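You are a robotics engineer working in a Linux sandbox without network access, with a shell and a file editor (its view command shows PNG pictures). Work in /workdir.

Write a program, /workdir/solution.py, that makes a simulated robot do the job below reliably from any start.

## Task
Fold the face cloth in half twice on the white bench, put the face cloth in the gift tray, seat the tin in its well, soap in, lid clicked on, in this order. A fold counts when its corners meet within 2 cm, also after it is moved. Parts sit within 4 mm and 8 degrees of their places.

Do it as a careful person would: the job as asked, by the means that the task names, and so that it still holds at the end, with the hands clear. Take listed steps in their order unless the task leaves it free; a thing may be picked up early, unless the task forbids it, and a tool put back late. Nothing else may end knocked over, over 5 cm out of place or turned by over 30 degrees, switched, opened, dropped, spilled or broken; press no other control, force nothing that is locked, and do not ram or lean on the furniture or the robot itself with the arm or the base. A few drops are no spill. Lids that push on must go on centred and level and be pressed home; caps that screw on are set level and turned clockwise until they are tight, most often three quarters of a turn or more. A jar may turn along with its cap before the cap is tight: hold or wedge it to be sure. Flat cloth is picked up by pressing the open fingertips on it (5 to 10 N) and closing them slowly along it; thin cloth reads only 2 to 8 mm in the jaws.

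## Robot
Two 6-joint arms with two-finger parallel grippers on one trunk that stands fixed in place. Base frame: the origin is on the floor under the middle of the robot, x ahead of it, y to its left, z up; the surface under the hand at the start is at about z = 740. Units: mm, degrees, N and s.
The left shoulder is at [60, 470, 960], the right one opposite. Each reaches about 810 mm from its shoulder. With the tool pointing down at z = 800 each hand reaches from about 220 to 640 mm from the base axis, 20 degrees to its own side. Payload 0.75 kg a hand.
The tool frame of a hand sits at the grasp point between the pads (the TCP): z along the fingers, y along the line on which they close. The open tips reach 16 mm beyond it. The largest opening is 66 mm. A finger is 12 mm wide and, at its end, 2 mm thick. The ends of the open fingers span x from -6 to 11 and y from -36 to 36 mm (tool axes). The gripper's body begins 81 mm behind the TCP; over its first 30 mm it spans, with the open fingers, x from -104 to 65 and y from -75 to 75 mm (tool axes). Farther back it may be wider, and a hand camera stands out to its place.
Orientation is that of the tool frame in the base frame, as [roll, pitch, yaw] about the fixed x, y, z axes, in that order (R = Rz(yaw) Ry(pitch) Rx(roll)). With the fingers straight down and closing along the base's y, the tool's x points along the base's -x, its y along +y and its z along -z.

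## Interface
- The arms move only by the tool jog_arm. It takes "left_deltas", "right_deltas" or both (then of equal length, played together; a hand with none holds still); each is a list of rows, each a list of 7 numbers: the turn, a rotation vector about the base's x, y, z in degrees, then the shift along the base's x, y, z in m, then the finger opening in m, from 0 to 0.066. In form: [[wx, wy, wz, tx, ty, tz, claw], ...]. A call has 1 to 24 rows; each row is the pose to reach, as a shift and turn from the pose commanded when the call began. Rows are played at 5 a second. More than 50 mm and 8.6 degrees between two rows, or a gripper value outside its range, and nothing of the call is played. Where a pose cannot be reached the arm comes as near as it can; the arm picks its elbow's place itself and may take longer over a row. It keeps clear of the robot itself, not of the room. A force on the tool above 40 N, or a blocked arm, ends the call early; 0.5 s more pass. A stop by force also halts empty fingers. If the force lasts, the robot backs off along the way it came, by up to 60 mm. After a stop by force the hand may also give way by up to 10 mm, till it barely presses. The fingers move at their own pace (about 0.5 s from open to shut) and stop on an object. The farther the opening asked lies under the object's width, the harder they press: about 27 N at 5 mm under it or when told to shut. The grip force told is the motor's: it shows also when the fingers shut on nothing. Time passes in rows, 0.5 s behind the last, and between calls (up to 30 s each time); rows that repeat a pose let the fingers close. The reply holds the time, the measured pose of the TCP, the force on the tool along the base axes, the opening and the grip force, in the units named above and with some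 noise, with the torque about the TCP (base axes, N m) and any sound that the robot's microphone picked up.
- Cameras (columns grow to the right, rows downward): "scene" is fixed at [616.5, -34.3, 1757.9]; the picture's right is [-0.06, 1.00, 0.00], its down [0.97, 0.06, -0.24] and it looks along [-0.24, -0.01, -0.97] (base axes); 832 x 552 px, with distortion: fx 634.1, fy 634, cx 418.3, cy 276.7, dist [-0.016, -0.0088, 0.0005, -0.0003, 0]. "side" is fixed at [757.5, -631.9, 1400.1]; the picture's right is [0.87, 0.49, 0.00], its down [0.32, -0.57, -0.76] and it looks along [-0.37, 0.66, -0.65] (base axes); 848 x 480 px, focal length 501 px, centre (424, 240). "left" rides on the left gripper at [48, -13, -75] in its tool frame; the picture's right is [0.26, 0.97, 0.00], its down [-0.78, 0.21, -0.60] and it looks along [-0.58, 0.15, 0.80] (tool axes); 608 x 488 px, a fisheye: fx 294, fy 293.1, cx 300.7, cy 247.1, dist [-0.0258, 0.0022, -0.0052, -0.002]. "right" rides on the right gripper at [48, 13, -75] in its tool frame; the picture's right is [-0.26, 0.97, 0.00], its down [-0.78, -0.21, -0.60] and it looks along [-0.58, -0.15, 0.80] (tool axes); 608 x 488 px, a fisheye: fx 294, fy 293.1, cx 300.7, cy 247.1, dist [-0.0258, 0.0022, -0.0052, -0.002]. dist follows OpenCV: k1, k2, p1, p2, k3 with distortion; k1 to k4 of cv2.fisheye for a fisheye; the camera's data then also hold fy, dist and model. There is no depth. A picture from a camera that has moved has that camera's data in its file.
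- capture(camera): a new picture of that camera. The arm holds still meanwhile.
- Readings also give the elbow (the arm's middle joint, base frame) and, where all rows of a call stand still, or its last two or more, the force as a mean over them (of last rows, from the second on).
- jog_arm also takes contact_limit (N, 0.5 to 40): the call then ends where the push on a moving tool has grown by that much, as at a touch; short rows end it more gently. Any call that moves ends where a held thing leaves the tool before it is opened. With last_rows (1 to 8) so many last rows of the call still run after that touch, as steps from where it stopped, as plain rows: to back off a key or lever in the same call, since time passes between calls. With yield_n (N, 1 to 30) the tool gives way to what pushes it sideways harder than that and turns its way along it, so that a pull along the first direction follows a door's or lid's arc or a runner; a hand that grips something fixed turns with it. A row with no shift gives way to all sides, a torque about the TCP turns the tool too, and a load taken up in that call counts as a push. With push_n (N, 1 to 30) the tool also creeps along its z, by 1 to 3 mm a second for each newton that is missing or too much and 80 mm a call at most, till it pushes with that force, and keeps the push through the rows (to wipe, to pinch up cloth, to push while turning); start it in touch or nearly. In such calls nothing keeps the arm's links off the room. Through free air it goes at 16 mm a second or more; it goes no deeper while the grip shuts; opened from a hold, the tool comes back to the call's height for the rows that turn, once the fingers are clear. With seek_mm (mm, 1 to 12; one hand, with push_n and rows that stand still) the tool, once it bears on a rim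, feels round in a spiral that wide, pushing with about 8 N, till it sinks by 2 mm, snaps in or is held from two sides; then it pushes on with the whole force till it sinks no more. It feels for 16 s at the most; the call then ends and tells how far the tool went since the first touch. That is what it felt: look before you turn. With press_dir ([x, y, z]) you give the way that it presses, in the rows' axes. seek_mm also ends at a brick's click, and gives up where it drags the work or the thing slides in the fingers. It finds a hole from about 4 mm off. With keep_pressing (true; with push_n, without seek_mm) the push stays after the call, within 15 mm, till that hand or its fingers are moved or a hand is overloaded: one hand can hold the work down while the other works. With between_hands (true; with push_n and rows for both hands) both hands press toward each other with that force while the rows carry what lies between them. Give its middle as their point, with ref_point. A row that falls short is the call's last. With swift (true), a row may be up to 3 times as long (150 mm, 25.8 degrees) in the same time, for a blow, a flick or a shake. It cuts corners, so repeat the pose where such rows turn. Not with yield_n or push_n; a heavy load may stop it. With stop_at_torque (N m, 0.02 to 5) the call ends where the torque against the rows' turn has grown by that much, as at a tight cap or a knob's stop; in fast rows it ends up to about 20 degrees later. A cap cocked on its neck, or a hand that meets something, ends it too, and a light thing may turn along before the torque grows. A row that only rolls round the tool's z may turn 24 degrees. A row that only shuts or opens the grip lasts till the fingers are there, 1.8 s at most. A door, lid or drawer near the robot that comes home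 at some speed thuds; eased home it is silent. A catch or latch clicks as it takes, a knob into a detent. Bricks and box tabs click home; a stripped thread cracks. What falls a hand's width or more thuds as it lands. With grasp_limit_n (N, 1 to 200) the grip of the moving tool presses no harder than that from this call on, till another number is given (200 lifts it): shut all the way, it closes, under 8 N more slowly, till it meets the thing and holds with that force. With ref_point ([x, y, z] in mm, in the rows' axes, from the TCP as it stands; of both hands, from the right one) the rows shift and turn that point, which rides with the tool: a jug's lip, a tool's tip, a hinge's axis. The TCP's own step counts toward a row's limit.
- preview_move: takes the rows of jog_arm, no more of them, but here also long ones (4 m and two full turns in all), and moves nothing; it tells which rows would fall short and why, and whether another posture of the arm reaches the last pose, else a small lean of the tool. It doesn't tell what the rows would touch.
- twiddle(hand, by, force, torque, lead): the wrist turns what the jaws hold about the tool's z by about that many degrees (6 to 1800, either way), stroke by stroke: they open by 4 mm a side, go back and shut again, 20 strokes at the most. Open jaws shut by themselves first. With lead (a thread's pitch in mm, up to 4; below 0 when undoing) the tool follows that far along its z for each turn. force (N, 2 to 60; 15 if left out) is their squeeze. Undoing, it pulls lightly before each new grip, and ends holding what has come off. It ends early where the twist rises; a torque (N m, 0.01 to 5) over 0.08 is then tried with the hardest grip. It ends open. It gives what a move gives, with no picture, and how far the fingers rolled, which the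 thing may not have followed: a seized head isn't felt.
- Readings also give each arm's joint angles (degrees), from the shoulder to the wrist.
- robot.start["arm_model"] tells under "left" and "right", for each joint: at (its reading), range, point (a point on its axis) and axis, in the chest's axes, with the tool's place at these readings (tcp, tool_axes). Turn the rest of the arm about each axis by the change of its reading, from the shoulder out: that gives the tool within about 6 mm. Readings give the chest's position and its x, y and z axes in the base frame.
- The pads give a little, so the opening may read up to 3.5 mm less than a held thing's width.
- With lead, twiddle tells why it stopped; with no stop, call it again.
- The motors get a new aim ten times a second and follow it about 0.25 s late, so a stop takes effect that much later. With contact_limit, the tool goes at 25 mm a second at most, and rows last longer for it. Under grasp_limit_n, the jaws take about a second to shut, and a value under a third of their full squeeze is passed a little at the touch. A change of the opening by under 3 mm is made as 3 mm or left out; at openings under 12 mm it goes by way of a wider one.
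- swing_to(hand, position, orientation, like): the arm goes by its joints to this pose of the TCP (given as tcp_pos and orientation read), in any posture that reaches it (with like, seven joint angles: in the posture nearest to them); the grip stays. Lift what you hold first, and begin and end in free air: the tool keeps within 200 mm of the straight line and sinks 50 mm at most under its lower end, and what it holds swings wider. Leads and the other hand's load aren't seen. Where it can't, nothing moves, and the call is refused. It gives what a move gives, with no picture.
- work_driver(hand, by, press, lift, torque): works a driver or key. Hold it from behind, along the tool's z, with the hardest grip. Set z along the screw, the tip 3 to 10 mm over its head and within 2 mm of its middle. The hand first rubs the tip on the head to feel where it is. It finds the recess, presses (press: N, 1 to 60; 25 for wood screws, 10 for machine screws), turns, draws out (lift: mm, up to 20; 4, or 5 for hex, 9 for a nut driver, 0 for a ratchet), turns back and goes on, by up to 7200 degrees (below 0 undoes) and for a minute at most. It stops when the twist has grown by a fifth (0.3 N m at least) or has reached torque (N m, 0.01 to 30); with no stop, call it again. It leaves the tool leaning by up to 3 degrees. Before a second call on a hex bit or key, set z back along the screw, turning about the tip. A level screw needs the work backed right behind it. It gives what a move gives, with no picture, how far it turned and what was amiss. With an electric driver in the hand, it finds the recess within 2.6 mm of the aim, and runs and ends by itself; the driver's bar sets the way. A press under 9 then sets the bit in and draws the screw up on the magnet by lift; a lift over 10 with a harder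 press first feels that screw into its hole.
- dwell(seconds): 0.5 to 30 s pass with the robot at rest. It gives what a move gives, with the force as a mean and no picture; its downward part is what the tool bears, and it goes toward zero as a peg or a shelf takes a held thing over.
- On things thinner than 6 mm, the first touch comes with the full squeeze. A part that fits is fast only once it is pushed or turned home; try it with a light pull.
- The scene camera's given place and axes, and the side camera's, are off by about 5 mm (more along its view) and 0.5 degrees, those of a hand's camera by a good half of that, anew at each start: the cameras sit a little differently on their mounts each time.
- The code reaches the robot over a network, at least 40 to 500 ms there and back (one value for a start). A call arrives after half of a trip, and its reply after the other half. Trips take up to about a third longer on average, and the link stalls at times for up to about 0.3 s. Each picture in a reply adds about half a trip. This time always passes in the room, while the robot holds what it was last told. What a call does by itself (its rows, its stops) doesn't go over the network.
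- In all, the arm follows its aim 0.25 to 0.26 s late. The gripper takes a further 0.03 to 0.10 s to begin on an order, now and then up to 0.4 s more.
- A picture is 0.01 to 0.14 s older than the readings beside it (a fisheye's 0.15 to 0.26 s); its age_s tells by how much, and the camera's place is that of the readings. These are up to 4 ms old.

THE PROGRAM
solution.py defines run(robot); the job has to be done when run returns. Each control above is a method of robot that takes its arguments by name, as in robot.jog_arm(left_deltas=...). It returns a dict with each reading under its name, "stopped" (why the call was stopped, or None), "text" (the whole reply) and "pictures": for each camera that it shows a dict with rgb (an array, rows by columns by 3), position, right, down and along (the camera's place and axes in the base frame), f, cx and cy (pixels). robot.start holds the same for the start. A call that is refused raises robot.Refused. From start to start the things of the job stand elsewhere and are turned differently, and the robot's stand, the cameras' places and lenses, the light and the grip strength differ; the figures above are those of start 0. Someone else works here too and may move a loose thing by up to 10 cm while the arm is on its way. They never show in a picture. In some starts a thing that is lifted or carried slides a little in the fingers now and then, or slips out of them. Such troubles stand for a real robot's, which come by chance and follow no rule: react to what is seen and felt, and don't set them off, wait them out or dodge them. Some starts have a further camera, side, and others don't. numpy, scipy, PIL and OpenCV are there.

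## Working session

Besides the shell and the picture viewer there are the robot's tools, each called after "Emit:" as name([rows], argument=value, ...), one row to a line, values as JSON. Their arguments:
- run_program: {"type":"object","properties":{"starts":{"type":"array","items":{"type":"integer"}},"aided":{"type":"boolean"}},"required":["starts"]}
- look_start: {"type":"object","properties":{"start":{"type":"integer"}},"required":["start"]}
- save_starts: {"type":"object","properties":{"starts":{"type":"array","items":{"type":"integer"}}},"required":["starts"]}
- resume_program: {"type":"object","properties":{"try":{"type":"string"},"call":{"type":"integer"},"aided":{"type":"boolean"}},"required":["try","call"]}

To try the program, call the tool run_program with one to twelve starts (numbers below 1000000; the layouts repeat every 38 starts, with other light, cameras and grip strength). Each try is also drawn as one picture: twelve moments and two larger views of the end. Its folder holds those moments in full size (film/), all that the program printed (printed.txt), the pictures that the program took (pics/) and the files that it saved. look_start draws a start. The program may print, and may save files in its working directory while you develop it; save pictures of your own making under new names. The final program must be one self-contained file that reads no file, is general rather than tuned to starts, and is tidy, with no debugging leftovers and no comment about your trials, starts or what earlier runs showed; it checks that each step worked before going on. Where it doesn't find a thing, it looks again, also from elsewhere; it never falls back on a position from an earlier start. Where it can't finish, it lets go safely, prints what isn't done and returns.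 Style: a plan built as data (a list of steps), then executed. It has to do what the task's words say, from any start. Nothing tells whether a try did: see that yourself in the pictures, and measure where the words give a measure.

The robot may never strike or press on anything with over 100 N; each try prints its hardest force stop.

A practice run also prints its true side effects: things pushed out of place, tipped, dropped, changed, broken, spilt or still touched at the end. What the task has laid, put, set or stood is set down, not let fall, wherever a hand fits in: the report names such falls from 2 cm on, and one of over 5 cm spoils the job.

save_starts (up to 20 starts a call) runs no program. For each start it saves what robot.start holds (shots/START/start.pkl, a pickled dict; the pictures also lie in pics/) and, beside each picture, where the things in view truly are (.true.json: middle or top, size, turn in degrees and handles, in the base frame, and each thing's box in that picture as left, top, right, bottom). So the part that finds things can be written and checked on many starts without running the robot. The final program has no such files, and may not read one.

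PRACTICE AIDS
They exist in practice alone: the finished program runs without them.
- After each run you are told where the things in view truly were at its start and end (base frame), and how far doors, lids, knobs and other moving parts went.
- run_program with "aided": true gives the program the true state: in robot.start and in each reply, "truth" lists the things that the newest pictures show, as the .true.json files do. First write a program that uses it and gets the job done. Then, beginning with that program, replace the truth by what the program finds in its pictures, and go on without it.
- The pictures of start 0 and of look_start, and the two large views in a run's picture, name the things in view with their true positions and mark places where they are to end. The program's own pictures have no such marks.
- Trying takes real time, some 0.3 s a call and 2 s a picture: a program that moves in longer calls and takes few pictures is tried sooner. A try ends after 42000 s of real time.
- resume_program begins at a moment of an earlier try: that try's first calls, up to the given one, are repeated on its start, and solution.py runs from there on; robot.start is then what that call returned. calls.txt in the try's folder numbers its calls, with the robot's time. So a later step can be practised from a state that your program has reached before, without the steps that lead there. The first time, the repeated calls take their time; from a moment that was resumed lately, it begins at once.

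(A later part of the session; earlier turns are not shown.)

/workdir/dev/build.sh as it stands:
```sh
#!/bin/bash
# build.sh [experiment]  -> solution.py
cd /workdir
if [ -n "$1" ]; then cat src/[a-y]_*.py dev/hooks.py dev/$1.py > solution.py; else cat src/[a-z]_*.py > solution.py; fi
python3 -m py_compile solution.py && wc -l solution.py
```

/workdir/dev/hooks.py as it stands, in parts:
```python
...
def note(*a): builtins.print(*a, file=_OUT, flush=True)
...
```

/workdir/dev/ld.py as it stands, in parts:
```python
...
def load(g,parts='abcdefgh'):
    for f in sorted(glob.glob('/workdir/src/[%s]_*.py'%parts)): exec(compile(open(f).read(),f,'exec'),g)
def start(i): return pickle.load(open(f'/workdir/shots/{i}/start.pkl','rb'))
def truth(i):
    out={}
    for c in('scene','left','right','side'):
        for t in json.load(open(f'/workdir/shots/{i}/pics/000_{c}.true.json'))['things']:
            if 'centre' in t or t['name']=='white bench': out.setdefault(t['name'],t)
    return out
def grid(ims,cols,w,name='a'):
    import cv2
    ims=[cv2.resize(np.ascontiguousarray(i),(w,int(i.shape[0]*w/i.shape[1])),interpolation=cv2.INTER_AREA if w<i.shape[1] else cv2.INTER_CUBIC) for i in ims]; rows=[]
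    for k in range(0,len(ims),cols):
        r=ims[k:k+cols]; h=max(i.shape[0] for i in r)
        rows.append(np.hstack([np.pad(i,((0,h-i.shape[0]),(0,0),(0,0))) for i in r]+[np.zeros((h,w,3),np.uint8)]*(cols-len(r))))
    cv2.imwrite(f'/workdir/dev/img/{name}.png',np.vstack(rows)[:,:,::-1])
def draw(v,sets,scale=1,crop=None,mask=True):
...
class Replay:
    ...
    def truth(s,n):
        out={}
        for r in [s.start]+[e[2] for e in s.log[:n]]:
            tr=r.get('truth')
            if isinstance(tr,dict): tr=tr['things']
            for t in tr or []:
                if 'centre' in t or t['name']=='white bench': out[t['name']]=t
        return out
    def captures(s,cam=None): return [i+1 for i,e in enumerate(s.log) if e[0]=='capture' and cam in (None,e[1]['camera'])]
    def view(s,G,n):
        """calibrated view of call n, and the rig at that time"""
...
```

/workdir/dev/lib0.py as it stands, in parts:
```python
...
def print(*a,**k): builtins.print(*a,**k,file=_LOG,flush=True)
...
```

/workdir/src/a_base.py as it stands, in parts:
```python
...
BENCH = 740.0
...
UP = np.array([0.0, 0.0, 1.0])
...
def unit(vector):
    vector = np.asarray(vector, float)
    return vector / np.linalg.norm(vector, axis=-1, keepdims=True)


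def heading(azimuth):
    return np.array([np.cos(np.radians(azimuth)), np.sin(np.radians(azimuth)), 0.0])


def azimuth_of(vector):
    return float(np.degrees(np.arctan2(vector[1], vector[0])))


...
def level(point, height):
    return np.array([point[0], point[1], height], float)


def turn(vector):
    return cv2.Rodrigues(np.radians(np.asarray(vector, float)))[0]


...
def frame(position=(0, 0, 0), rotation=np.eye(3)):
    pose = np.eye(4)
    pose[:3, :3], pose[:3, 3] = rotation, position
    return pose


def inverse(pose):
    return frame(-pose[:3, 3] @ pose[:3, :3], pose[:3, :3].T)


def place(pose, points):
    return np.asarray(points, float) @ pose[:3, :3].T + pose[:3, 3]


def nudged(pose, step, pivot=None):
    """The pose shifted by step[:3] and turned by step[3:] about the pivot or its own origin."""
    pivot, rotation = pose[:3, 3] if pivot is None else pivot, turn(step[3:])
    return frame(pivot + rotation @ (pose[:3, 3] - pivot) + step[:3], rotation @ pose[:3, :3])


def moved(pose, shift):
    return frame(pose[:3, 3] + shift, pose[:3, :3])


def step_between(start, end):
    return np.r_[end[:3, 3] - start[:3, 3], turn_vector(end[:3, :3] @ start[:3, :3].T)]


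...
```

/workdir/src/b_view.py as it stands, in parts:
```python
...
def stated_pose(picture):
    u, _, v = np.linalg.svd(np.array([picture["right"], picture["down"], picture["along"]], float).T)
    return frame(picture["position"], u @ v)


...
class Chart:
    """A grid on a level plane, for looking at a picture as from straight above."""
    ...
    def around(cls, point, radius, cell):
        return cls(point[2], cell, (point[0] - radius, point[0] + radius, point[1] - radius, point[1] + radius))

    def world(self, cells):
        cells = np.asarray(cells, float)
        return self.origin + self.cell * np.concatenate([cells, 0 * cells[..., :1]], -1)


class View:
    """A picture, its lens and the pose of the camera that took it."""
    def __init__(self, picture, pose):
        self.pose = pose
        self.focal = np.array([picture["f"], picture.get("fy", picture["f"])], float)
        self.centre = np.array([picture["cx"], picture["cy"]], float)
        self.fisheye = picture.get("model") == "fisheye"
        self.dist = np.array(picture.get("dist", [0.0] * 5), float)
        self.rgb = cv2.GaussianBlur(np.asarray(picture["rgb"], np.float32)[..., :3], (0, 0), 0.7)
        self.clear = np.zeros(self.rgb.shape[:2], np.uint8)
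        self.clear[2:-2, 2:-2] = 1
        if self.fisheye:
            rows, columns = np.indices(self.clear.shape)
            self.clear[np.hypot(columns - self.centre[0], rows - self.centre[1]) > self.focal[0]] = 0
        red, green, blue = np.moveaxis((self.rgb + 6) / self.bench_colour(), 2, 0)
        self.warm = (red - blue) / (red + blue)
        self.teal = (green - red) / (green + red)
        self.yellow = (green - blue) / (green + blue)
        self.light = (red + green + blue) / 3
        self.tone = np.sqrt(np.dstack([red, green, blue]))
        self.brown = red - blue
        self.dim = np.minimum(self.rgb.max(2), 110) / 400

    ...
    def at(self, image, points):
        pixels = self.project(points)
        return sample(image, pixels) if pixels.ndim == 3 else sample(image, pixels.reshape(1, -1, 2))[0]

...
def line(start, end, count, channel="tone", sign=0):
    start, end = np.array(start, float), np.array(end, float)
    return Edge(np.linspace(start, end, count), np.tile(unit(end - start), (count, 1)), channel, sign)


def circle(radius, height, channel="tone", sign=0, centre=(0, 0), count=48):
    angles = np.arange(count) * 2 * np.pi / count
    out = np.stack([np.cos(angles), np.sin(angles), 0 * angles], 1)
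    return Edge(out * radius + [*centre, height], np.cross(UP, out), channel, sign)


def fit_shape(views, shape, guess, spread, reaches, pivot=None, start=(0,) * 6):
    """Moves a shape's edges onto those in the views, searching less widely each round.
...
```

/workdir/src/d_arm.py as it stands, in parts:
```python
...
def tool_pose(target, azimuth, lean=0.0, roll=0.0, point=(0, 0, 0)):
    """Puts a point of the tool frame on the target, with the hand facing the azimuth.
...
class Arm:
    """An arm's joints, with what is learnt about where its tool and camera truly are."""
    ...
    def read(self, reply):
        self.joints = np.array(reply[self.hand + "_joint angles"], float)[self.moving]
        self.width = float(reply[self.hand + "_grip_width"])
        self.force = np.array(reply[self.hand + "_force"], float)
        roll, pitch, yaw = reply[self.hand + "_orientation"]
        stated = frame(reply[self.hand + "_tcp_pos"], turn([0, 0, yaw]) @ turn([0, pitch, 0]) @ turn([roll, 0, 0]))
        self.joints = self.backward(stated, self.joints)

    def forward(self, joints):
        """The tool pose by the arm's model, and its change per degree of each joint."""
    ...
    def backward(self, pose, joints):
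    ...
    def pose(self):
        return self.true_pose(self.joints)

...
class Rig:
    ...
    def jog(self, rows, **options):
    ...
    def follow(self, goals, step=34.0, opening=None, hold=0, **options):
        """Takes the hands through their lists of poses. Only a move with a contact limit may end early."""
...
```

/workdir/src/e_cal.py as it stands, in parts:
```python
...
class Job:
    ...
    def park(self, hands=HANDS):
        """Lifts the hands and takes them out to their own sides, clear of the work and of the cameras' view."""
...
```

View /workdir/dev/img/a.png

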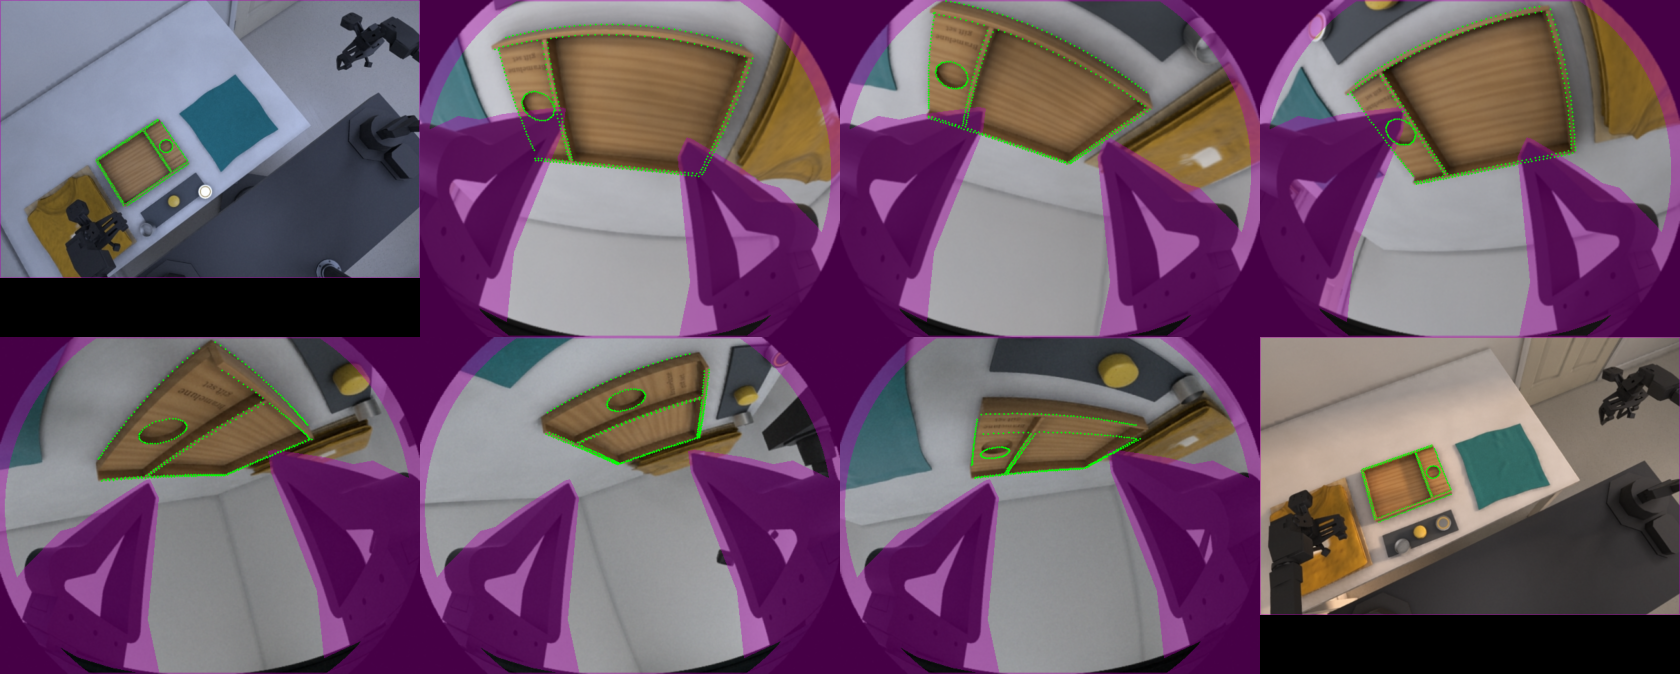

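```bash
cd /workdir; cat > dev/t4.py <<'EOF'
from ld import *
load(globals())
ALL=[[] for _ in range(6)]
for run in sorted(glob.glob('runs/007_*')):
    R=Replay(run[5:]); a=Arm('left',R.start); cmd=a.forward(a.joints)[0]; qc=a.joints.copy(); prev=None; B=[[] for _ in range(6)]
    for i,(n,k,r) in enumerate(R.log):
        if 'left_deltas' not in k: continue
        d=np.array(k['left_deltas'][-1]); cmd=nudged(cmd,np.r_[d[3:6]*1000,d[:3]]); q0=a.joints; a.read(r); q=a.backward(cmd,a.joints)
        dc,dq=q-qc,a.joints-q0
        if prev is not None and np.abs(dq).max()<2 and abs(a.joints[4])<150:
            for j in range(6):
                if prev[j]*dc[j]<0 and abs(prev[j])>.15 and dq[j]*np.sign(dc[j])>.1: B[j].append((abs(dc[j])-abs(dq[j]))/2)
                ALL[j].append((np.sign(dc[j])*prev[j],abs(dc[j]),dq[j]*np.sign(dc[j])))
        qc=q; prev=dq
    if B[1]: print(run,np.array([np.median(b) if b else np.nan for b in B]),np.array([np.std(b) if b else np.nan for b in B]))
for j in (0,1,2,4):
    A=np.array(ALL[j]); print('joint',j)
    for name,m in (('same',A[:,0]>.08),('rev',A[:,0]<-.08)):
        a=A[m]; a=a[np.argsort(a[:,1])]; print(' ',name,[ '%.2f>%.2f~%.2f'%(c[:,1].mean(),c[:,2].mean(),c[:,2].std()) for c in np.array_split(a,5) if len(c)])
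EOF
python3 dev/t4.py
```

```text
runs/007_start0 [0.13 0.59 0.44 0.08 0.11 0.16] [0.   0.1  0.12 0.11 0.13 0.19]
runs/007_start14 [0.2  0.59 0.43 0.04 0.14 0.11] [0.   0.09 0.03 0.18 0.1  0.05]
runs/007_start21 [ 0.24  0.43  0.32  0.1  -0.04  0.12] [0.06 0.08 0.09 0.28 0.12 0.14]
runs/007_start3 [0.19 0.58 0.48 0.05 0.06 0.25] [0.05 0.08 0.14 0.17 0.18 0.18]
runs/007_start36 [0.18 0.53 0.49 0.05 0.11 0.09] [0.02 0.08 0.09 0.32 0.09 0.32]
runs/007_start37 [ nan 0.69 0.44 0.08 0.08 0.09] [ nan 0.06 0.17 0.23 0.1  0.26]
runs/007_start5 [ 0.19  0.62  0.46 -0.04  0.17  0.02] [0.03 0.09 0.13 0.15 0.13 0.12]
runs/007_start8 [0.14 0.64 0.37 0.08 0.06 0.29] [0.05 0.08 0.08 0.22 0.15 0.21]
joint 0
  same ['0.04>0.08~0.06', '0.09>0.17~0.11', '0.15>0.19~0.13', '0.29>0.23~0.28', '0.60>0.64~0.26']
  rev ['0.42>0.05~0.13', '0.55>0.09~0.10', '0.55>0.05~0.08', '0.56>0.06~0.15', '0.61>0.16~0.13']
joint 1
  same ['0.03>0.16~0.21', '0.11>0.28~0.09', '0.19>0.35~0.11', '0.37>0.60~0.07', '0.79>0.86~0.25']
  rev ['0.80>0.13~0.20', '1.73>0.58~0.20', '1.78>0.65~0.20', '1.79>0.64~0.17', '1.81>0.65~0.23']
joint 2
  same ['0.03>0.18~0.12', '0.13>0.34~0.21', '0.22>0.51~0.10', '0.30>0.30~0.13', '0.97>0.80~0.06']
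  rev ['0.68>0.16~0.27', '1.46>0.66~0.24', '1.50>0.64~0.17', '1.51>0.52~0.28', '1.52>0.58~0.23']
joint 4
  same ['0.06>0.23~0.19', '0.12>0.28~0.19', '0.27>0.44~0.14', '0.47>0.69~0.27', '0.86>0.91~0.17']
  rev ['0.51>0.45~0.36', '0.79>0.50~0.18', '0.80>0.73~0.24', '0.82>0.48~0.29', '0.89>0.68~0.28']
```

```bash
cd /workdir; cat > dev/x2.py <<'EOF'
def experiment(job):
    rig=job.rig; a=rig.left; rng=np.random.default_rng(int(SPY.start['left_tcp_pos'][0])); job.park(['right'])
    rig.follow({'left':[tool_pose(np.array([560,130,850.]),-45,22)]},hold=1); D=[]
    for k in range(2):
        rig.follow({'left':[moved(a.pose,np.array([20,20,20.])*(1-2*k))]}); q=a.joints
        for t in (.5,.5,1,2,4): a.read(SPY.dwell(seconds=t)); note('dwell',t,(a.joints-q)*100); 
    W=np.array([.2,.55,.42,.08,.08,.12])
    base=a.pose
    for k in range(60):
        goal=nudged(base,np.r_[rng.normal(size=3)*1.5,rng.normal(size=3)*.2]); q0=a.joints; q=a.backward(goal,q0); sc=rng.uniform(.6,1.3); n=1+k%2
        lead=np.clip(12*(q-q0),-W*sc,W*sc); p0=a.forward(q0)[0]
        g=[step_between(p0,a.forward(x)[0]) for x in [q+lead]*n+[q]]
        rig.jog({'left':[[*map(float,x[3:]),*map(float,x[:3]/1000),.066] for x in g]}); q1=a.joints
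        if k%4<2: a.read(SPY.dwell(seconds=.5))
        D.append((n,sc,q-q0,lead,q1-q0,a.joints-q1,step_between(goal,a.pose)))
    SPY.extra['D']=D
EOF
dev/build.sh x2
```

```text
677 solution.py
```

Emit:
run_program(starts=[0,21,37])

```text
start 0: the program ran to its end; ended at 140 s after 104 calls; force stops 0; side effects: none; picture: runs/008_start0/film.png
truly, at the start (base frame, mm): face cloth middle [528.0, -172.0, 743.0], its own corners [[333.0, -66.0, 743.0], [420.0, -355.0, 743.0], [712.0, -274.0, 743.0], [626.0, 15.0, 743.0]], 100% lying open; white bench top [680.0, 190.0, 740.0], turned -90.0 degrees; gift tray top [572.0, 247.0, 745.0], turned -95.0 degrees; gift tray middle [569.0, 210.0, 754.0], turned -95.0 degrees; soap tin middle [330.0, 313.0, 760.0], turned -129.0 degrees; round soap middle [366.0, 205.0, 758.0], turned 90.0 degrees; soap tin lid middle [318.0, 130.0, 752.0], turned -172.0 degrees; tin board middle [366.0, 205.0, 743.0], turned -90.0 degrees; folded yellow t-shirt middle [504.0, 556.0, 775.0], turned -89.0 degrees
truly, at the end (base frame, mm): face cloth middle [528.0, -172.0, 743.0], its own corners [[333.0, -66.0, 743.0], [420.0, -355.0, 743.0], [712.0, -274.0, 743.0], [626.0, 15.0, 743.0]], 100% lying open; white bench top [680.0, 190.0, 740.0], turned -90.0 degrees; gift tray top [644.0, 237.0, 745.0], turned -95.0 degrees; gift tray middle [641.0, 200.0, 754.0], turned -95.0 degrees; soap tin middle [330.0, 313.0, 760.0], turned -129.0 degrees; round soap middle [366.0, 205.0, 758.0], turned 90.0 degrees; soap tin lid middle [318.0, 130.0, 752.0], turned -172.0 degrees; tin board middle [366.0, 205.0, 743.0], turned -90.0 degrees; folded yellow t-shirt middle [504.0, 556.0, 775.0], turned -89.0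 degrees; folded yellow t-shirt middle [521.0, 561.0, 755.0], turned -91.0 degrees; shirt board middle [510.0, 560.0, 743.0], turned -90.0 degrees

start 21: the program ran to its end; ended at 136 s after 104 calls; force stops 0; side effects: none; picture: runs/008_start21/film.png
truly, at the start (base frame, mm): face cloth middle [504.0, -21.0, 743.0], its own corners [[371.0, 157.0, 743.0], [328.0, -142.0, 743.0], [628.0, -191.0, 743.0], [671.0, 108.0, 743.0]], 100% lying open; white bench top [680.0, 340.0, 740.0], turned -90.0 degrees; gift tray top [582.0, 378.0, 745.0], turned -105.0 degrees; gift tray middle [573.0, 342.0, 754.0], turned -105.0 degrees; soap tin middle [313.0, 427.0, 759.0], turned -143.0 degrees; round soap middle [361.0, 349.0, 758.0], turned 91.0 degrees; soap tin lid middle [306.0, 267.0, 751.0], turned -110.0 degrees; tin board middle [361.0, 349.0, 743.0], turned -89.0 degrees
truly, at the end (base frame, mm): face cloth middle [504.0, -21.0, 743.0], its own corners [[371.0, 157.0, 743.0], [328.0, -142.0, 743.0], [628.0, -191.0, 743.0], [671.0, 108.0, 743.0]], 100% lying open; white bench top [680.0, 340.0, 740.0], turned -90.0 degrees; gift tray top [582.0, 378.0, 745.0], turned -105.0 degrees; gift tray middle [573.0, 342.0, 754.0], turned -105.0 degrees; soap tin middle [313.0, 427.0, 759.0], turned -143.0 degrees; round soap middle [361.0, 349.0, 758.0], turned 91.0 degrees; soap tin lid middle [306.0, 267.0, 751.0], turned -110.0 degrees; tin board middle [361.0, 349.0, 743.0], turned -89.0 degrees

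start 37: the program ran to its end; ended at 165 s after 104 calls; force stops 0; side effects: none; picture: runs/008_start37/film.png
truly, at the start (base frame, mm): face cloth middle [532.0, -252.0, 743.0], its own corners [[369.0, -102.0, 743.0], [382.0, -403.0, 743.0], [686.0, -396.0, 743.0], [672.0, -95.0, 743.0]], 100% lying open; white bench top [680.0, 140.0, 740.0], turned -90.0 degrees; gift tray top [575.0, 181.0, 745.0], turned -97.0 degrees; gift tray middle [571.0, 144.0, 754.0], turned -97.0 degrees; soap tin middle [346.0, 227.0, 760.0], turned 19.0 degrees; round soap middle [366.0, 155.0, 758.0], turned 90.0 degrees; soap tin lid middle [333.0, 16.0, 750.0], turned 111.0 degrees; tin board middle [366.0, 155.0, 743.0], turned -90.0 degrees
truly, at the end (base frame, mm): face cloth middle [532.0, -252.0, 743.0], its own corners [[369.0, -102.0, 743.0], [382.0, -403.0, 743.0], [686.0, -396.0, 743.0], [672.0, -95.0, 743.0]], 100% lying open; white bench top [680.0, 140.0, 740.0], turned -90.0 degrees; gift tray top [575.0, 181.0, 745.0], turned -97.0 degrees; gift tray middle [571.0, 144.0, 754.0], turned -97.0 degrees; soap tin middle [346.0, 227.0, 760.0], turned 19.0 degrees; round soap middle [366.0, 155.0, 758.0], turned 90.0 degrees; soap tin lid middle [333.0, 16.0, 750.0], turned 111.0 degrees; tin board middle [366.0, 155.0, 743.0], turned -90.0 degrees; folded yellow t-shirt middle [504.0, 506.0, 775.0], turned -89.0 degrees; folded yellow t-shirt middle [521.0, 511.0, 755.0], turned -91.0 degrees; shirt board middle [510.0, 510.0, 743.0], turned -90.0 degrees
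```

```bash
cd /workdir; grep -h "^dwell" runs/008_start0/out.txt runs/008_start21/out.txt; cat > dev/t5.py <<'EOF'
from ld import *
for run in sorted(glob.glob('runs/008_*')):
    D=pickle.load(open(run+'/log.pkl','rb'))['extra']['D']
    for n in (1,2):
        d=[x for x in D if x[0]==n]; sc=np.array([x[1] for x in d]); want,lead,got,creep,err=[np.array([x[k] for x in d]) for k in range(2,7)]
        over=(got-want)*np.sign(want); W=[];S=[]
        for j in range(6):
            m=np.abs(want[:,j])>.06; w=np.abs(lead[m,j])-over[m,j]; W.append(np.median(w)); S.append(w.std())
        print(run,n,'w',np.array(W),'sd',np.array(S),'creep',np.abs(creep).mean(0)*2,'err',np.sqrt((err**2).mean(0)))
EOF
python3 dev/t5.py
```

```text
dwell 0.5 [ 1.4 -0.9  1.6 -0.5 -1.   1.5]
dwell 0.5 [ 0.4  2.4 -6.5 -0.6  4.   1.2]
dwell 1 [  0.3   6.8 -16.7  -1.2   9.8   2.2]
dwell 2 [  1.1  13.7 -27.7  -2.   13.7   3.9]
dwell 4 [ -0.4  14.5 -26.8   3.    2.8  -1. ]
dwell 0.5 [ 0.1  3.3 -0.4 -3.7  6.7  2.6]
dwell 0.5 [-0.8  3.   2.1 -3.1  4.5  1. ]
dwell 1 [ 1.8 -0.3 10.5 -3.5 -0.8  3.3]
dwell 2 [ 1.5 -1.4 16.8 -2.8 -5.9  1.9]
dwell 4 [ 3.1 -0.5 16.7 -7.3  2.5  6.6]
dwell 0.5 [ -0.9  -0.3 -12.9  15.1   7.1  -8.8]
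dwell 0.5 [ -1.9   2.2 -21.5  14.8  13.3  -8.9]
dwell 1 [ -1.5   3.8 -28.6  14.   18.7  -7.4]
dwell 2 [ -1.9  -0.6 -25.9   6.4   7.6  -3. ]
dwell 4 [ -2.5  -2.2 -30.3  10.2   4.3  -5.4]
dwell 0.5 [  0.9   0.2  12.  -11.9 -15.1   7.7]
dwell 0.5 [  1.9   3.6   9.1 -16.3  -6.2  11.9]
dwell 1 [  1.    5.5  15.8  -1.8 -11.8   0.2]
dwell 2 [-0.4 11.1 15.  -4.7 -6.7  0.6]
dwell 4 [ 3.3 15.8 22.1 -8.9 -9.4  5.9]
runs/008_start0 1 w [0.33 0.83 0.58 0.09 0.12 0.36] sd [0.09 0.21 0.25 0.22 0.32 0.27] creep [0.01 0.02 0.06 0.04 0.1  0.05] err [1.41 1.46 3.21 0.25 0.31 0.22]
runs/008_start0 2 w [0.25 0.8  0.43 0.05 0.27 0.21] sd [0.15 0.29 0.31 0.22 0.36 0.29] creep [0.01 0.02 0.04 0.04 0.09 0.04] err [1.37 1.52 3.22 0.26 0.38 0.23]
runs/008_start21 1 w [0.34 0.74 0.59 0.16 0.05 0.34] sd [0.14 0.23 0.33 0.16 0.3  0.24] creep [0.01 0.02 0.05 0.02 0.07 0.02] err [1.8  1.83 3.01 0.26 0.33 0.21]
runs/008_start21 2 w [0.22 0.72 0.61 0.17 0.08 0.22] sd [0.14 0.3  0.34 0.28 0.33 0.27] creep [0.01 0.01 0.03 0.06 0.08 0.05] err [1.33 1.29 2.4  0.27 0.23 0.2 ]
runs/008_start37 1 w [0.33 0.75 0.5  0.14 0.15 0.21] sd [0.11 0.3  0.34 0.2  0.36 0.2 ] creep [0.01 0.02 0.04 0.05 0.03 0.04] err [1.18 1.82 4.13 0.22 0.36 0.26]
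runs/008_start37 2 w [ 0.29  0.65  0.5  -0.   -0.02  0.17] sd [0.16 0.22 0.33 0.17 0.29 0.28] creep [0.01 0.02 0.06 0.05 0.11 0.05] err [1.59 1.9  2.52 0.19 0.33 0.2 ]
```

```bash
cd /workdir; cat > dev/t6.py <<'EOF'
from ld import *
load(globals())
from scipy.optimize import nnls
import cv2
def series(run):
    R=Replay(run); a=Arm('left',R.start); cmd=a.forward(a.joints)[0]; qc=a.joints.copy(); out=[]
    for i,(n,k,r) in enumerate(R.log):
        if n=='capture': continue
        path=[]
        for d in k.get('left_deltas',[]):
            d=np.array(d); c=nudged(cmd,np.r_[d[3:6]*1000,d[:3]]); qc=a.backward(c,qc); path.append(qc)
        if path: cmd=c
        a.read(r); out.append((np.array(path or [qc]),a.joints.copy(),np.array(r['left_joint angles'])[a.moving],r['time']))
    return out
img=np.full((900,1500,3),255,np.uint8)
for col,run in enumerate(['008_start0','008_start21','008_start37']):
    S=series(run)[14:]; Q=np.array([s[1] for s in S]); res=[]
    for j in range(6):
        W=np.array([0,.1,.2,.3,.45,.6,.8,1.]); st=np.full(len(W),S[0][1][j]); X=[]
        for p,q,_,t in S:
            for c in p[:,j]: st=np.clip(st,c-W,c+W)
            X.append(st.copy())
        X=np.diff(np.array(X)[3:],axis=0); y=np.diff(Q[3:,j]); m=np.abs(X).max(1)>0; c,_=nnls(X[m],y[m]); print(run,j,c,'sd %.2f -> %.2f'%(y[m].std(),(y-X@c)[m].std()))
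        if col==0:
            t0=S[0][3]; P=[(s[3]-t0,s[1][j]-Q[:,j].mean()) for s in S]; C=[(s[3]-t0-.5-.2*(len(s[0])-1-i),c-Q[:,j].mean()) for s in S for i,c in enumerate(s[0][:,j])]
            off=np.mean([c[1] for c in C])
            f=lambda p,o=0:(int(p[0]*24),int(75+150*j-(p[1]-o)*40))
            cv2.polylines(img,[np.array([f(p,off) for p in C])],False,(255,0,0)); cv2.polylines(img,[np.array([f(p) for p in P])],False,(0,0,255),2)
cv2.imwrite('dev/img/a.png',img)
EOF
python3 dev/t6.py
```

```text
008_start0 0 [0.   0.06 0.   0.62 0.38 0.   0.   1.77] sd 0.20 -> 0.09
008_start0 1 [0.   0.   0.   0.   0.   0.   0.2  0.63] sd 0.25 -> 0.12
008_start0 2 [0.06 0.   0.   0.   0.43 0.   0.45 0.  ] sd 0.58 -> 0.26
008_start0 3 [0.79 0.   0.04 0.   0.59 0.   0.   0.  ] sd 0.49 -> 0.21
008_start0 4 [0.34 0.   0.75 0.   0.   0.   0.   0.  ] sd 0.60 -> 0.32
008_start0 5 [0.   0.   0.35 0.27 0.   0.81 0.19 0.  ] sd 0.51 -> 0.20
008_start21 0 [0.   0.   0.   0.82 0.37 1.23 0.   0.  ] sd 0.20 -> 0.08
008_start21 1 [0.   0.   0.02 0.   0.   0.   0.   1.08] sd 0.31 -> 0.12
008_start21 2 [0.  0.  0.  0.2 0.  0.8 0.  0. ] sd 0.77 -> 0.30
008_start21 3 [0.   0.79 0.   0.   0.64 0.   0.39 0.  ] sd 0.38 -> 0.21
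008_start21 4 [0.   0.79 0.38 0.   0.   0.   0.   0.  ] sd 0.96 -> 0.30
008_start21 5 [0.   0.23 0.15 0.43 0.   0.   0.   0.45] sd 0.42 -> 0.22
008_start37 0 [0.02 0.   0.   0.23 0.8  0.09 0.   2.08] sd 0.18 -> 0.07
008_start37 1 [0.   0.05 0.   0.   0.   0.   0.1  0.96] sd 0.32 -> 0.14
008_start37 2 [0.64 0.   0.   0.   0.   0.   0.   0.45] sd 0.87 -> 0.28
008_start37 3 [0.81 0.   0.   0.4  0.   0.   0.   0.  ] sd 0.42 -> 0.18
008_start37 4 [0.85 0.   0.2  0.   0.   0.   0.   0.03] sd 1.00 -> 0.35
008_start37 5 [0.6  0.   0.   0.2  0.28 0.   0.   0.  ] sd 0.47 -> 0.22
```

View /workdir/dev/img/a.png

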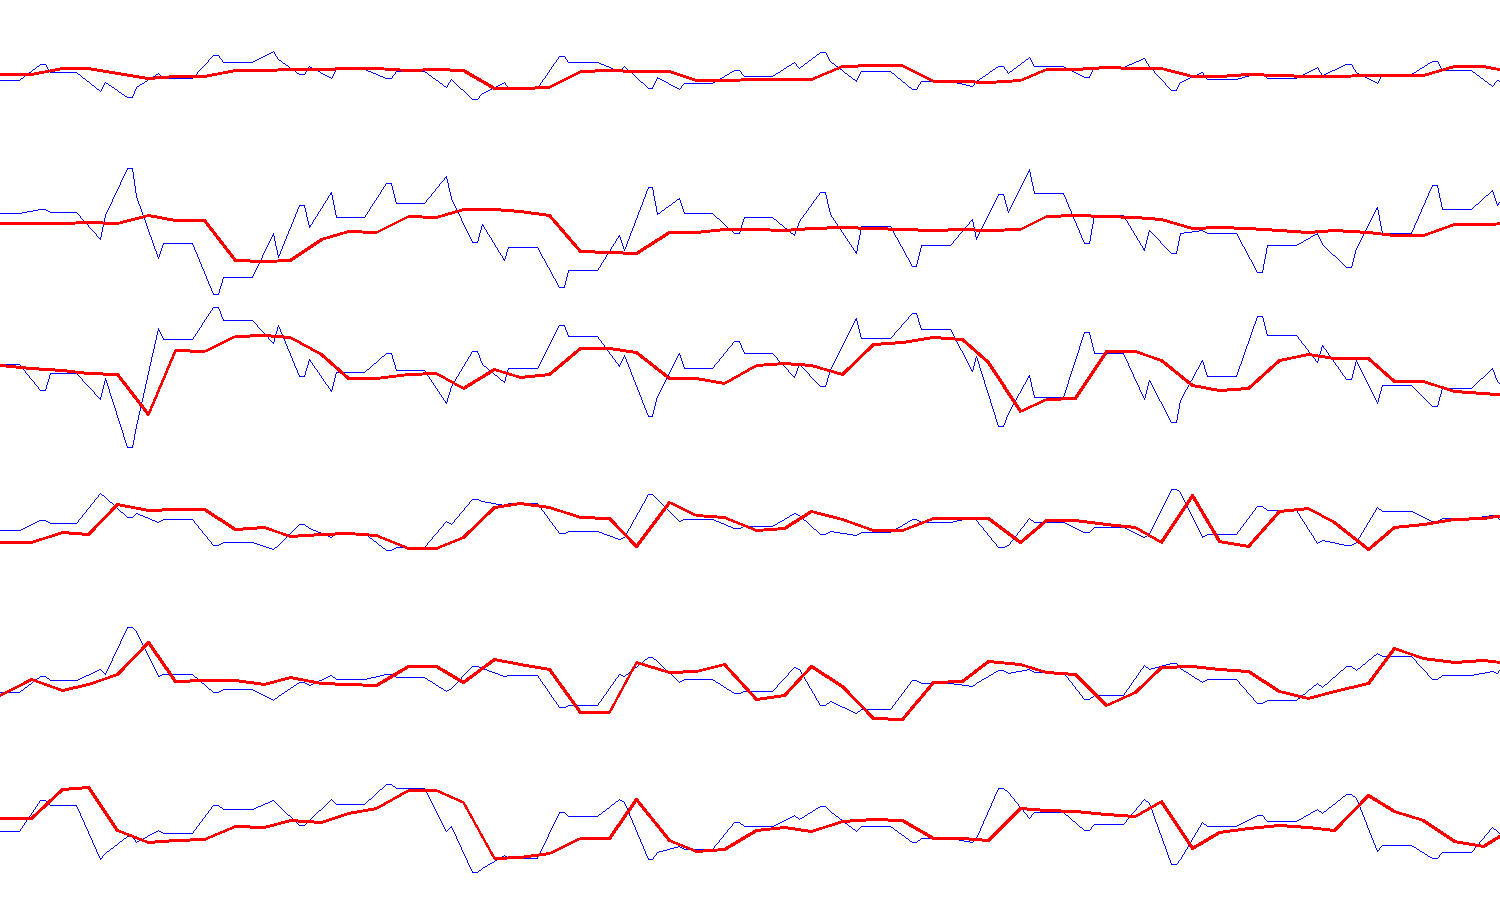

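```bash
cd /workdir; cat > dev/t7.py <<'EOF'
exec(open('dev/t6.py').read().split('img=')[0])
for run in ['008_start0','008_start21']:
    S=series(run); E=np.array([s[1]-s[0][-1] for s in S]); print(run)
    print(E[1:14]); E=E[16:]; print('mean',E.mean(0),'sd',E.std(0)); print(np.corrcoef(E.T))
    print('pitch sum sd',(E[:,1]+E[:,2]+E[:,4]).std(), 'autocorr',np.array([np.corrcoef(E[1:,j],E[:-1,j])[0,1] for j in range(6)]))
    print('reading vs ik',np.std([s[1]-s[2] for s in S],0))
EOF
python3 dev/t7.py
```

```text
008_start0
[[ 0.09 -0.13  1.02  0.74  0.49 -0.15]
 [-0.05 -0.18  1.26  0.78 -0.   -0.44]
 [-0.03 -0.19  1.28  0.78 -0.01 -0.43]
 [-0.04 -0.16  1.2   0.78  0.04 -0.43]
 [-0.04 -0.11  1.1   0.77  0.09 -0.42]
 [-0.04 -0.04  0.99  0.76  0.13 -0.4 ]
 [-0.05 -0.03  0.99  0.81  0.02 -0.45]
 [-0.36  0.4   0.55  1.31  0.25 -1.44]
 [-0.35  0.44  0.54  1.27  0.32 -1.42]
 [-0.36  0.43  0.57  1.28  0.3  -1.43]
 [-0.34  0.4   0.65  1.27  0.25 -1.41]
 [-0.34  0.39  0.72  1.28  0.2  -1.43]
 [-0.33  0.4   0.71  1.23  0.28 -1.38]]
mean [-0.34  0.72  0.91  1.37 -0.14 -1.3 ] sd [0.14 0.38 0.3  0.18 0.23 0.27]
[[ 1.   -0.31  0.04 -0.44 -0.12  0.49]
 [-0.31  1.   -0.41  0.14  0.05 -0.19]
 [ 0.04 -0.41  1.   -0.04 -0.43  0.25]
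 [-0.44  0.14 -0.04  1.   -0.08 -0.65]
 [-0.12  0.05 -0.43 -0.08  1.   -0.06]
 [ 0.49 -0.19  0.25 -0.65 -0.06  1.  ]]
pitch sum sd 0.3749111474716913 autocorr [0.62 0.76 0.58 0.46 0.23 0.51]
reading vs ik [0.04 0.04 0.06 0.06 0.07 0.07]
008_start21
[[-0.62  0.12  1.42  0.54 -0.41 -0.68]
 [-0.25  0.58  1.56  0.55 -0.72 -0.43]
 [-0.25  0.57  1.43  0.7  -0.65 -0.52]
 [-0.27  0.6   1.34  0.7  -0.59 -0.52]
 [-0.26  0.61  1.27  0.69 -0.53 -0.5 ]
 [-0.26  0.57  1.3   0.61 -0.64 -0.46]
 [-0.27  0.55  1.26  0.65 -0.68 -0.48]
 [-0.38 -0.04  0.69  0.99 -0.4  -1.27]
 [-0.37 -0.04  0.81  0.87 -0.55 -1.19]
 [-0.36 -0.    0.78  0.83 -0.46 -1.15]
 [-0.37  0.02  0.85  0.97 -0.52 -1.26]
 [-0.38  0.07  0.84  0.94 -0.47 -1.26]
 [-0.35  0.12  0.92  0.9  -0.49 -1.21]]
mean [-0.2   0.61  1.1   0.69 -0.45 -0.76] sd [0.15 0.38 0.29 0.19 0.25 0.24]
[[ 1.    0.05  0.05 -0.22 -0.07  0.46]
 [ 0.05  1.   -0.52 -0.02  0.19 -0.07]
 [ 0.05 -0.52  1.    0.04 -0.6   0.03]
 [-0.22 -0.02  0.04  1.   -0.07 -0.49]
 [-0.07  0.19 -0.6  -0.07  1.   -0.03]
 [ 0.46 -0.07  0.03 -0.49 -0.03  1.  ]]
pitch sum sd 0.3526873978980131 autocorr [0.57 0.76 0.44 0.45 0.44 0.47]
reading vs ik [0.03 0.04 0.06 0.05 0.06 0.06]
```

```bash
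cd /workdir
cat > dev/t8.py <<'EOF'
from ld import *
load(globals())
ims=[]
for run in ('007_start0','007_start8','007_start14'):
    R=Replay(run); cs=R.captures('left')[3:]
    for n,name in zip(cs,[x for x in ('soap tin','round soap','soap tin lid') for _ in (0,1)]):
        v,rig=R.view(globals(),n); c=np.array(R.truth(n)[name]['centre']); ims.append(draw(v,[],2,(c,int(42*294/np.linalg.norm(c-v.pose[:3,3]))),False))
grid(ims,6,290)
EOF
python3 dev/t8.py
```

```text
(no output)
```

View /workdir/dev/img/a.png

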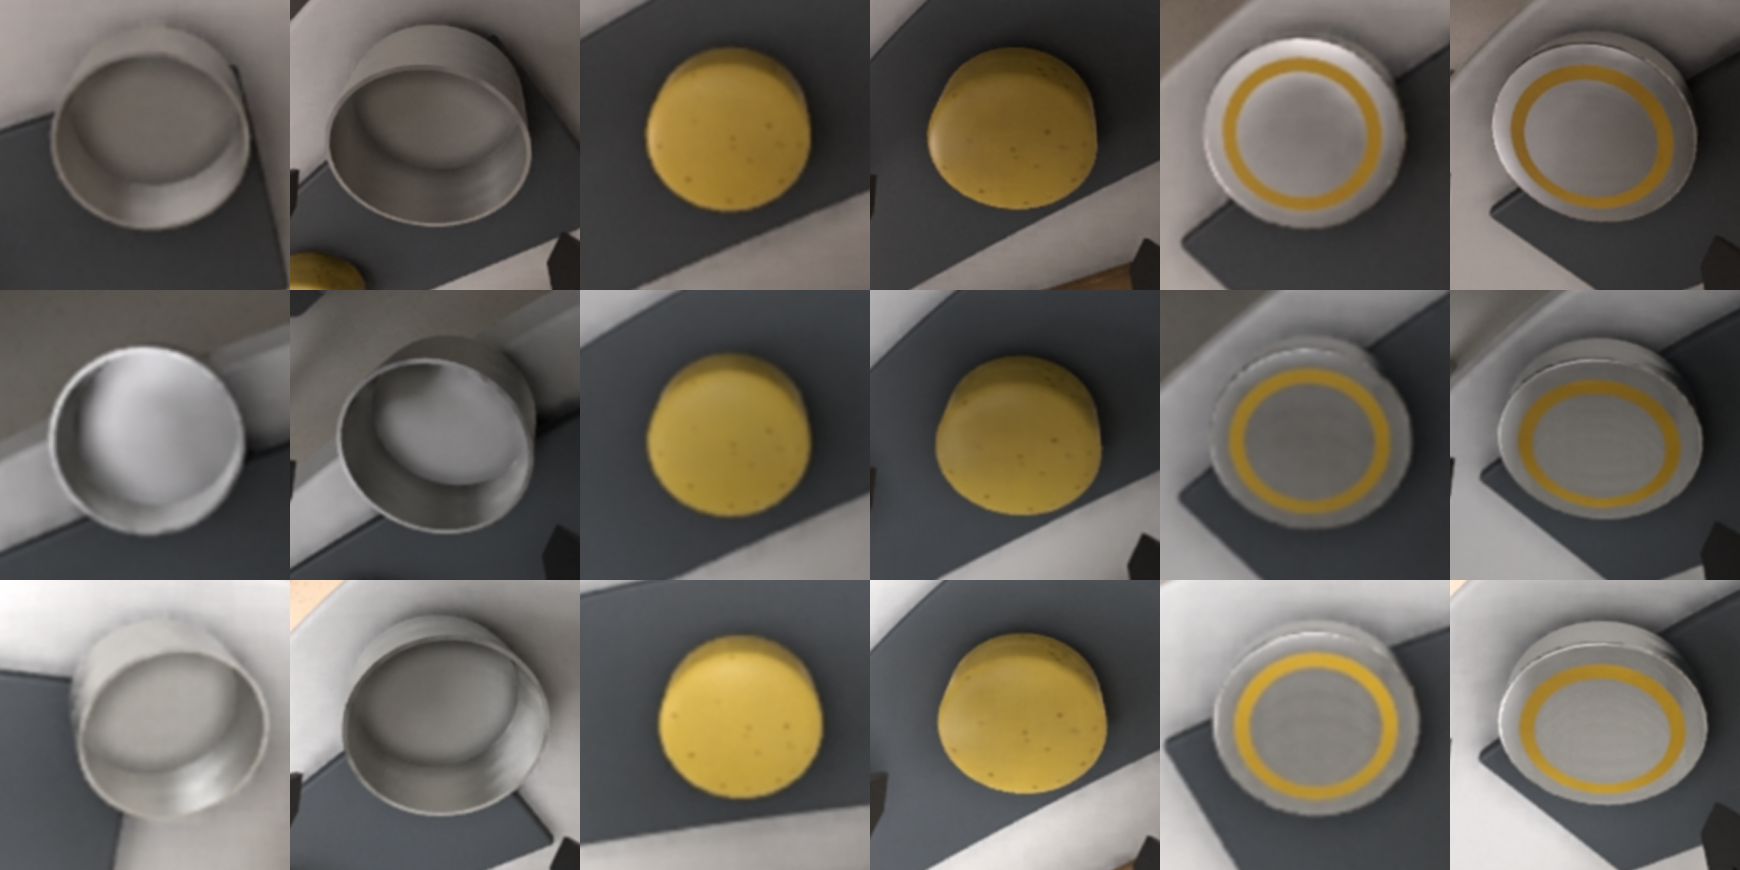

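```bash
cd /workdir/src; python3 - <<'EOF'
s=open('b_view.py').read()
s=s.replace('''        self.brown = red - blue
''','''        self.brown, self.gold, self.green = red - blue, green - blue, green - red
        self.shade = np.sqrt(self.light)
''')
open('b_view.py','w').write(s)
EOF
cat > c_parts.py <<'EOF'


# ---------------------------------------------------------------- the round parts

def drum_outline(eye, radius, height, rounding, channel, sign):
    """The silhouette of an upright drum with rounded edges whose top centre is the origin."""
    ring = circle(radius - rounding, 0, channel, sign)
    out, sight = unit(ring.points), unit(eye - ring.points + UP * height / 2)
    facing = (out * sight).sum(1, keepdims=True)
    normals = unit(out * np.abs(sight[:, 2:]) - UP * facing)
    points = ring.points - UP * np.where(facing > 0, height - rounding, rounding) + rounding * normals
    edges = [ring._replace(points=points)]
    if np.hypot(*eye[:2]) > 1.5 * radius:
        for side in (-1, 1):
            foot = radius * heading(azimuth_of(eye) + side * np.degrees(np.arccos(radius / np.hypot(*eye[:2]))))
            edges.append(line(*[foot - UP * rounding, foot - UP * (height - rounding)][::-side], 5, channel, sign))
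    return edges


def tin_rim(_eye):
    return [circle(TIN.radius - 0.6, 0)]


def tin_edges(eye):
    return [circle(TIN.radius - 1.3, 0, "shade", 1, count=72)] + drum_outline(eye, TIN.radius, TIN.height, 0.3, "tone", 0)


def soap_edges(eye):
    return drum_outline(eye, SOAP.radius, SOAP.height, 3.0, "gold", -1)


def lid_ring(_eye):
    return [circle(18.0, 0, "gold", 1), circle(22.0, 0, "gold", -1)]


def lid_edges(eye):
    return lid_ring(eye) + drum_outline(eye, LID.radius, LID.height, 0.5, "tone", 0)


def band(cell, inner, outer):
    """A kernel that averages over a ring, and the outward direction in each of its cells."""
    x, y = np.meshgrid(*[np.arange(-int(40 / cell), int(40 / cell) + 1) * cell] * 2)
    ring = ((np.hypot(x, y) >= inner) & (np.hypot(x, y) <= outer)).astype(np.float32)
    return ring / ring.sum(), np.arctan2(y, x).astype(np.float32)


def ring_mean(image, cell, inner, outer):
    return cv2.filter2D(image.astype(np.float32), -1, band(cell, inner, outer)[0])


def goldness(view, chart):
    return np.clip(view.at(view.yellow * view.clear, chart.points) / 0.3, 0, 1)


def soap_evidence(view, chart):
    gold = view.at(view.clear, chart.points) * np.clip((view.at(view.yellow, chart.points) - 0.3) / 0.12, 0, 1)
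    return ring_mean(gold, chart.cell, 0, 19) - ring_mean(gold, chart.cell, 27, 35)


def lid_evidence(view, chart):
    gold = goldness(view, chart)
    return 1.6 * (ring_mean(gold, chart.cell, 17.5, 22) - ring_mean(gold, chart.cell, 0, 13) - 0.5 * ring_mean(gold, chart.cell, 25, 27))


def tin_evidence(view, chart):
    shade, clear = view.at(view.shade, chart.points), cv2.erode(view.at(view.clear, chart.points), np.ones((5, 5)))
    slope_y, slope_x = np.gradient(cv2.GaussianBlur(shade, (0, 0), 0.8), chart.cell)
    size = (slope_x ** 2 + slope_y ** 2 + 0.006 ** 2) / np.maximum(clear, 1e-6)
    kernel, outward = band(chart.cell, TIN.radius - 3, TIN.radius + 1)
    round_edge = (cv2.filter2D(((slope_x ** 2 - slope_y ** 2) / size).astype(np.float32), -1, kernel * np.cos(2 * outward))
                  + cv2.filter2D((2 * slope_x * slope_y / size).astype(np.float32), -1, kernel * np.sin(2 * outward)))
    coloured = (view.at(view.yellow, chart.points) > 0.13) | (view.at(view.teal, chart.points) > 0.2) | (shade < 0.35)
    return 1.3 * round_edge - 2 * ring_mean(coloured, chart.cell, 0, 22)


# A part's frame lies at the middle of its top. depth is how far below that the fingertips take it.
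Part = namedtuple("Part", "name radius height depth squeeze evidence rough edges")
TIN = Part("tin", 26.0, 28.0, 13.0, 14.0, tin_evidence, tin_rim, tin_edges)
SOAP = Part("soap", 22.0, 24.0, 11.0, 10.0, soap_evidence, soap_edges, soap_edges)
LID = Part("lid", 28.0, 13.0, 9.5, 18.0, lid_evidence, lid_ring, lid_edges)


def spots(view, part, chart, most=3):
    """The likeliest places of a part's top, best first."""
    evidence, found = part.evidence(view, chart), []
    while len(found) < most:
        _, peak, _, cell = cv2.minMaxLoc(evidence)
        if peak < 0.25:
            break
        found.append(chart.world(cell))
        cv2.circle(evidence, cell, int(12 / chart.cell), 0, -1)
    return found


def fit_part(views, part, guess, spread, reach):
    """The part's pose near the guess. reach is how far off that may be, in mm."""
    pixels = reach * max(view.focal[0] / np.linalg.norm(view.pose[:3, 3] - guess[:3, 3]) for view in views)
    rough = fit_shape(views, part.rough, guess, spread, [max(share * pixels, 3) for share in (1, 0.6, 0.35)])
    return fit_shape(views, part.edges, guess, spread, (4, 3, 2), start=step_between(guess, rough.pose))


def find_part(views, part, near, radius):
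    """The best fit of a part that stands about upright within radius of a point, or None."""
    tilts = [np.zeros(3)] + [10 * heading(azimuth) for azimuth in range(0, 360, 90)]
    fits = [fit_part(views, part, frame(spot, turn(tilt)), [5, 5, 5, 8, 8, 0.01], 4)
            for spot in spots(views[-1], part, Chart.around(near, radius + 40, 1.0)) for tilt in tilts]
    fit = max((each for each in fits if each.seen > 0.6), key=lambda each: each.support, default=None)
    return fit if fit and fit.support > 0.55 else None


def tilt_of(pose):
    return float(np.degrees(np.arccos(np.clip(pose[2, 2], -1, 1))))
EOF
cd ..; cat > dev/t9.py <<'EOF'
from ld import *
load(globals())
NM={'soap tin':TIN,'round soap':SOAP,'soap tin lid':LID}
bad=[]
for i in range(38):
    s=start(i); T=truth(i); p=s['pictures']['scene']; v=View(p,stated_pose(p)); o=[]
    for name,part in NM.items():
        ch=Chart(BENCH+5+part.height,1.5); ev=part.evidence(v,ch); c=np.array(T[name]['centre']); d=np.linalg.norm((ch.points-c)[...,:2],axis=2)
        o+=[ev[d<22].max(),ev[d>40].max()]
    bad.append(o)
print(np.array(bad).T)
ims=[]
for run in sorted(glob.glob('runs/007_*')):
    R=Replay(run[5:]); cs=R.captures('left')[3:]
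    if not cs: continue
    tt=R.truth(0)['gift tray']; W=R.d['tray']@inverse(frame(level(tt['centre'],740),turn(UP*tt['yaw'])))
    for k,(name,part) in enumerate(NM.items()):
        vs=[R.view(globals(),n)[0] for n in cs[2*k:2*k+2]]; t=R.truth(cs[2*k+1])[name]; c=place(W,t['centre']); o=[]
        for use in ([vs[0]],[vs[1]],vs):
            t0=time.time(); f=find_part(use,part,level(c,745+part.height),60)
            o.append('None' if not f else '%s t%4.1f s%.2f'%((place(f.pose,(0,0,-part.height/2))-c).round(1),tilt_of(f.pose),f.support))
        if k!=1: print(run[9:],part.name,t['tilt'],*o,sep=' | ')
print(time.time()-t0)
EOF
python3 dev/t9.py
```

```text
[[1.1  0.64 1.11 1.01 1.06 1.09 1.05 1.05 0.63 0.81 0.97 0.6  0.81 1.1  0.81 1.14 1.   0.92 1.08 1.05 0.84 0.81 0.7  0.66 0.99 0.99 1.11 0.84 1.17 0.6  1.12 0.92 0.65 0.73 1.11 0.58 0.51 1.13]
 [0.64 1.05 1.09 0.81 0.97 1.17 0.99 1.11 1.09 1.07 1.1  1.14 1.05 1.07 1.07 1.17 0.66 0.54 1.15 0.65 0.98 1.07 1.07 0.66 0.63 0.74 0.97 1.14 0.57 1.16 1.06 0.6  1.06 1.06 1.15 1.07 1.04 1.02]
 [0.4  0.24 0.28 0.51 0.37 0.34 0.36 0.34 0.32 0.32 0.32 0.31 0.52 0.36 0.22 0.18 0.3  0.49 0.39 0.52 0.3  0.23 0.33 0.34 0.28 0.31 0.44 0.22 0.34 0.34 0.35 0.55 0.37 0.35 0.35 0.4  0.35 0.28]
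 [0.56 0.58 0.49 0.47 0.53 0.58 0.76 0.55 0.52 0.59 0.51 0.54 0.53 0.61 0.53 0.59 0.55 0.86 0.52 0.63 0.59 0.59 0.62 0.54 0.79 0.55 0.58 0.71 0.84 0.64 0.56 0.63 0.52 0.65 0.54 0.51 0.7  0.49]
 [0.61 0.51 0.45 0.77 0.54 0.47 0.61 0.42 0.48 0.11 0.52 0.34 0.41 0.51 0.35 0.47 0.69 0.87 0.28 1.07 0.64 0.51 0.32 0.55 0.75 0.61 0.56 0.29 0.84 0.39 0.39 0.93 0.54 0.57 0.47 0.37 0.38 0.36]
 [0.38 0.21 0.22 0.34 0.33 0.36 0.35 0.18 0.14 0.31 0.17 0.27 0.15 0.26 0.14 0.3  0.39 0.45 0.13 0.36 0.34 0.35 0.28 0.23 0.36 0.21 0.36 0.31 0.32 0.31 0.15 0.36 0.15 0.29 0.28 0.13 0.46 0.26]]Traceback (most recent call last):
  File "/workdir/dev/t9.py", line 16, in <module>
    tt=R.truth(0)['gift tray']; W=R.d['tray']@inverse(frame(level(tt['centre'],740),turn(UP*tt['yaw'])))
       ~~~~~~~~~~^^^^^^^^^^^^^
KeyError: 'gift tray'
```

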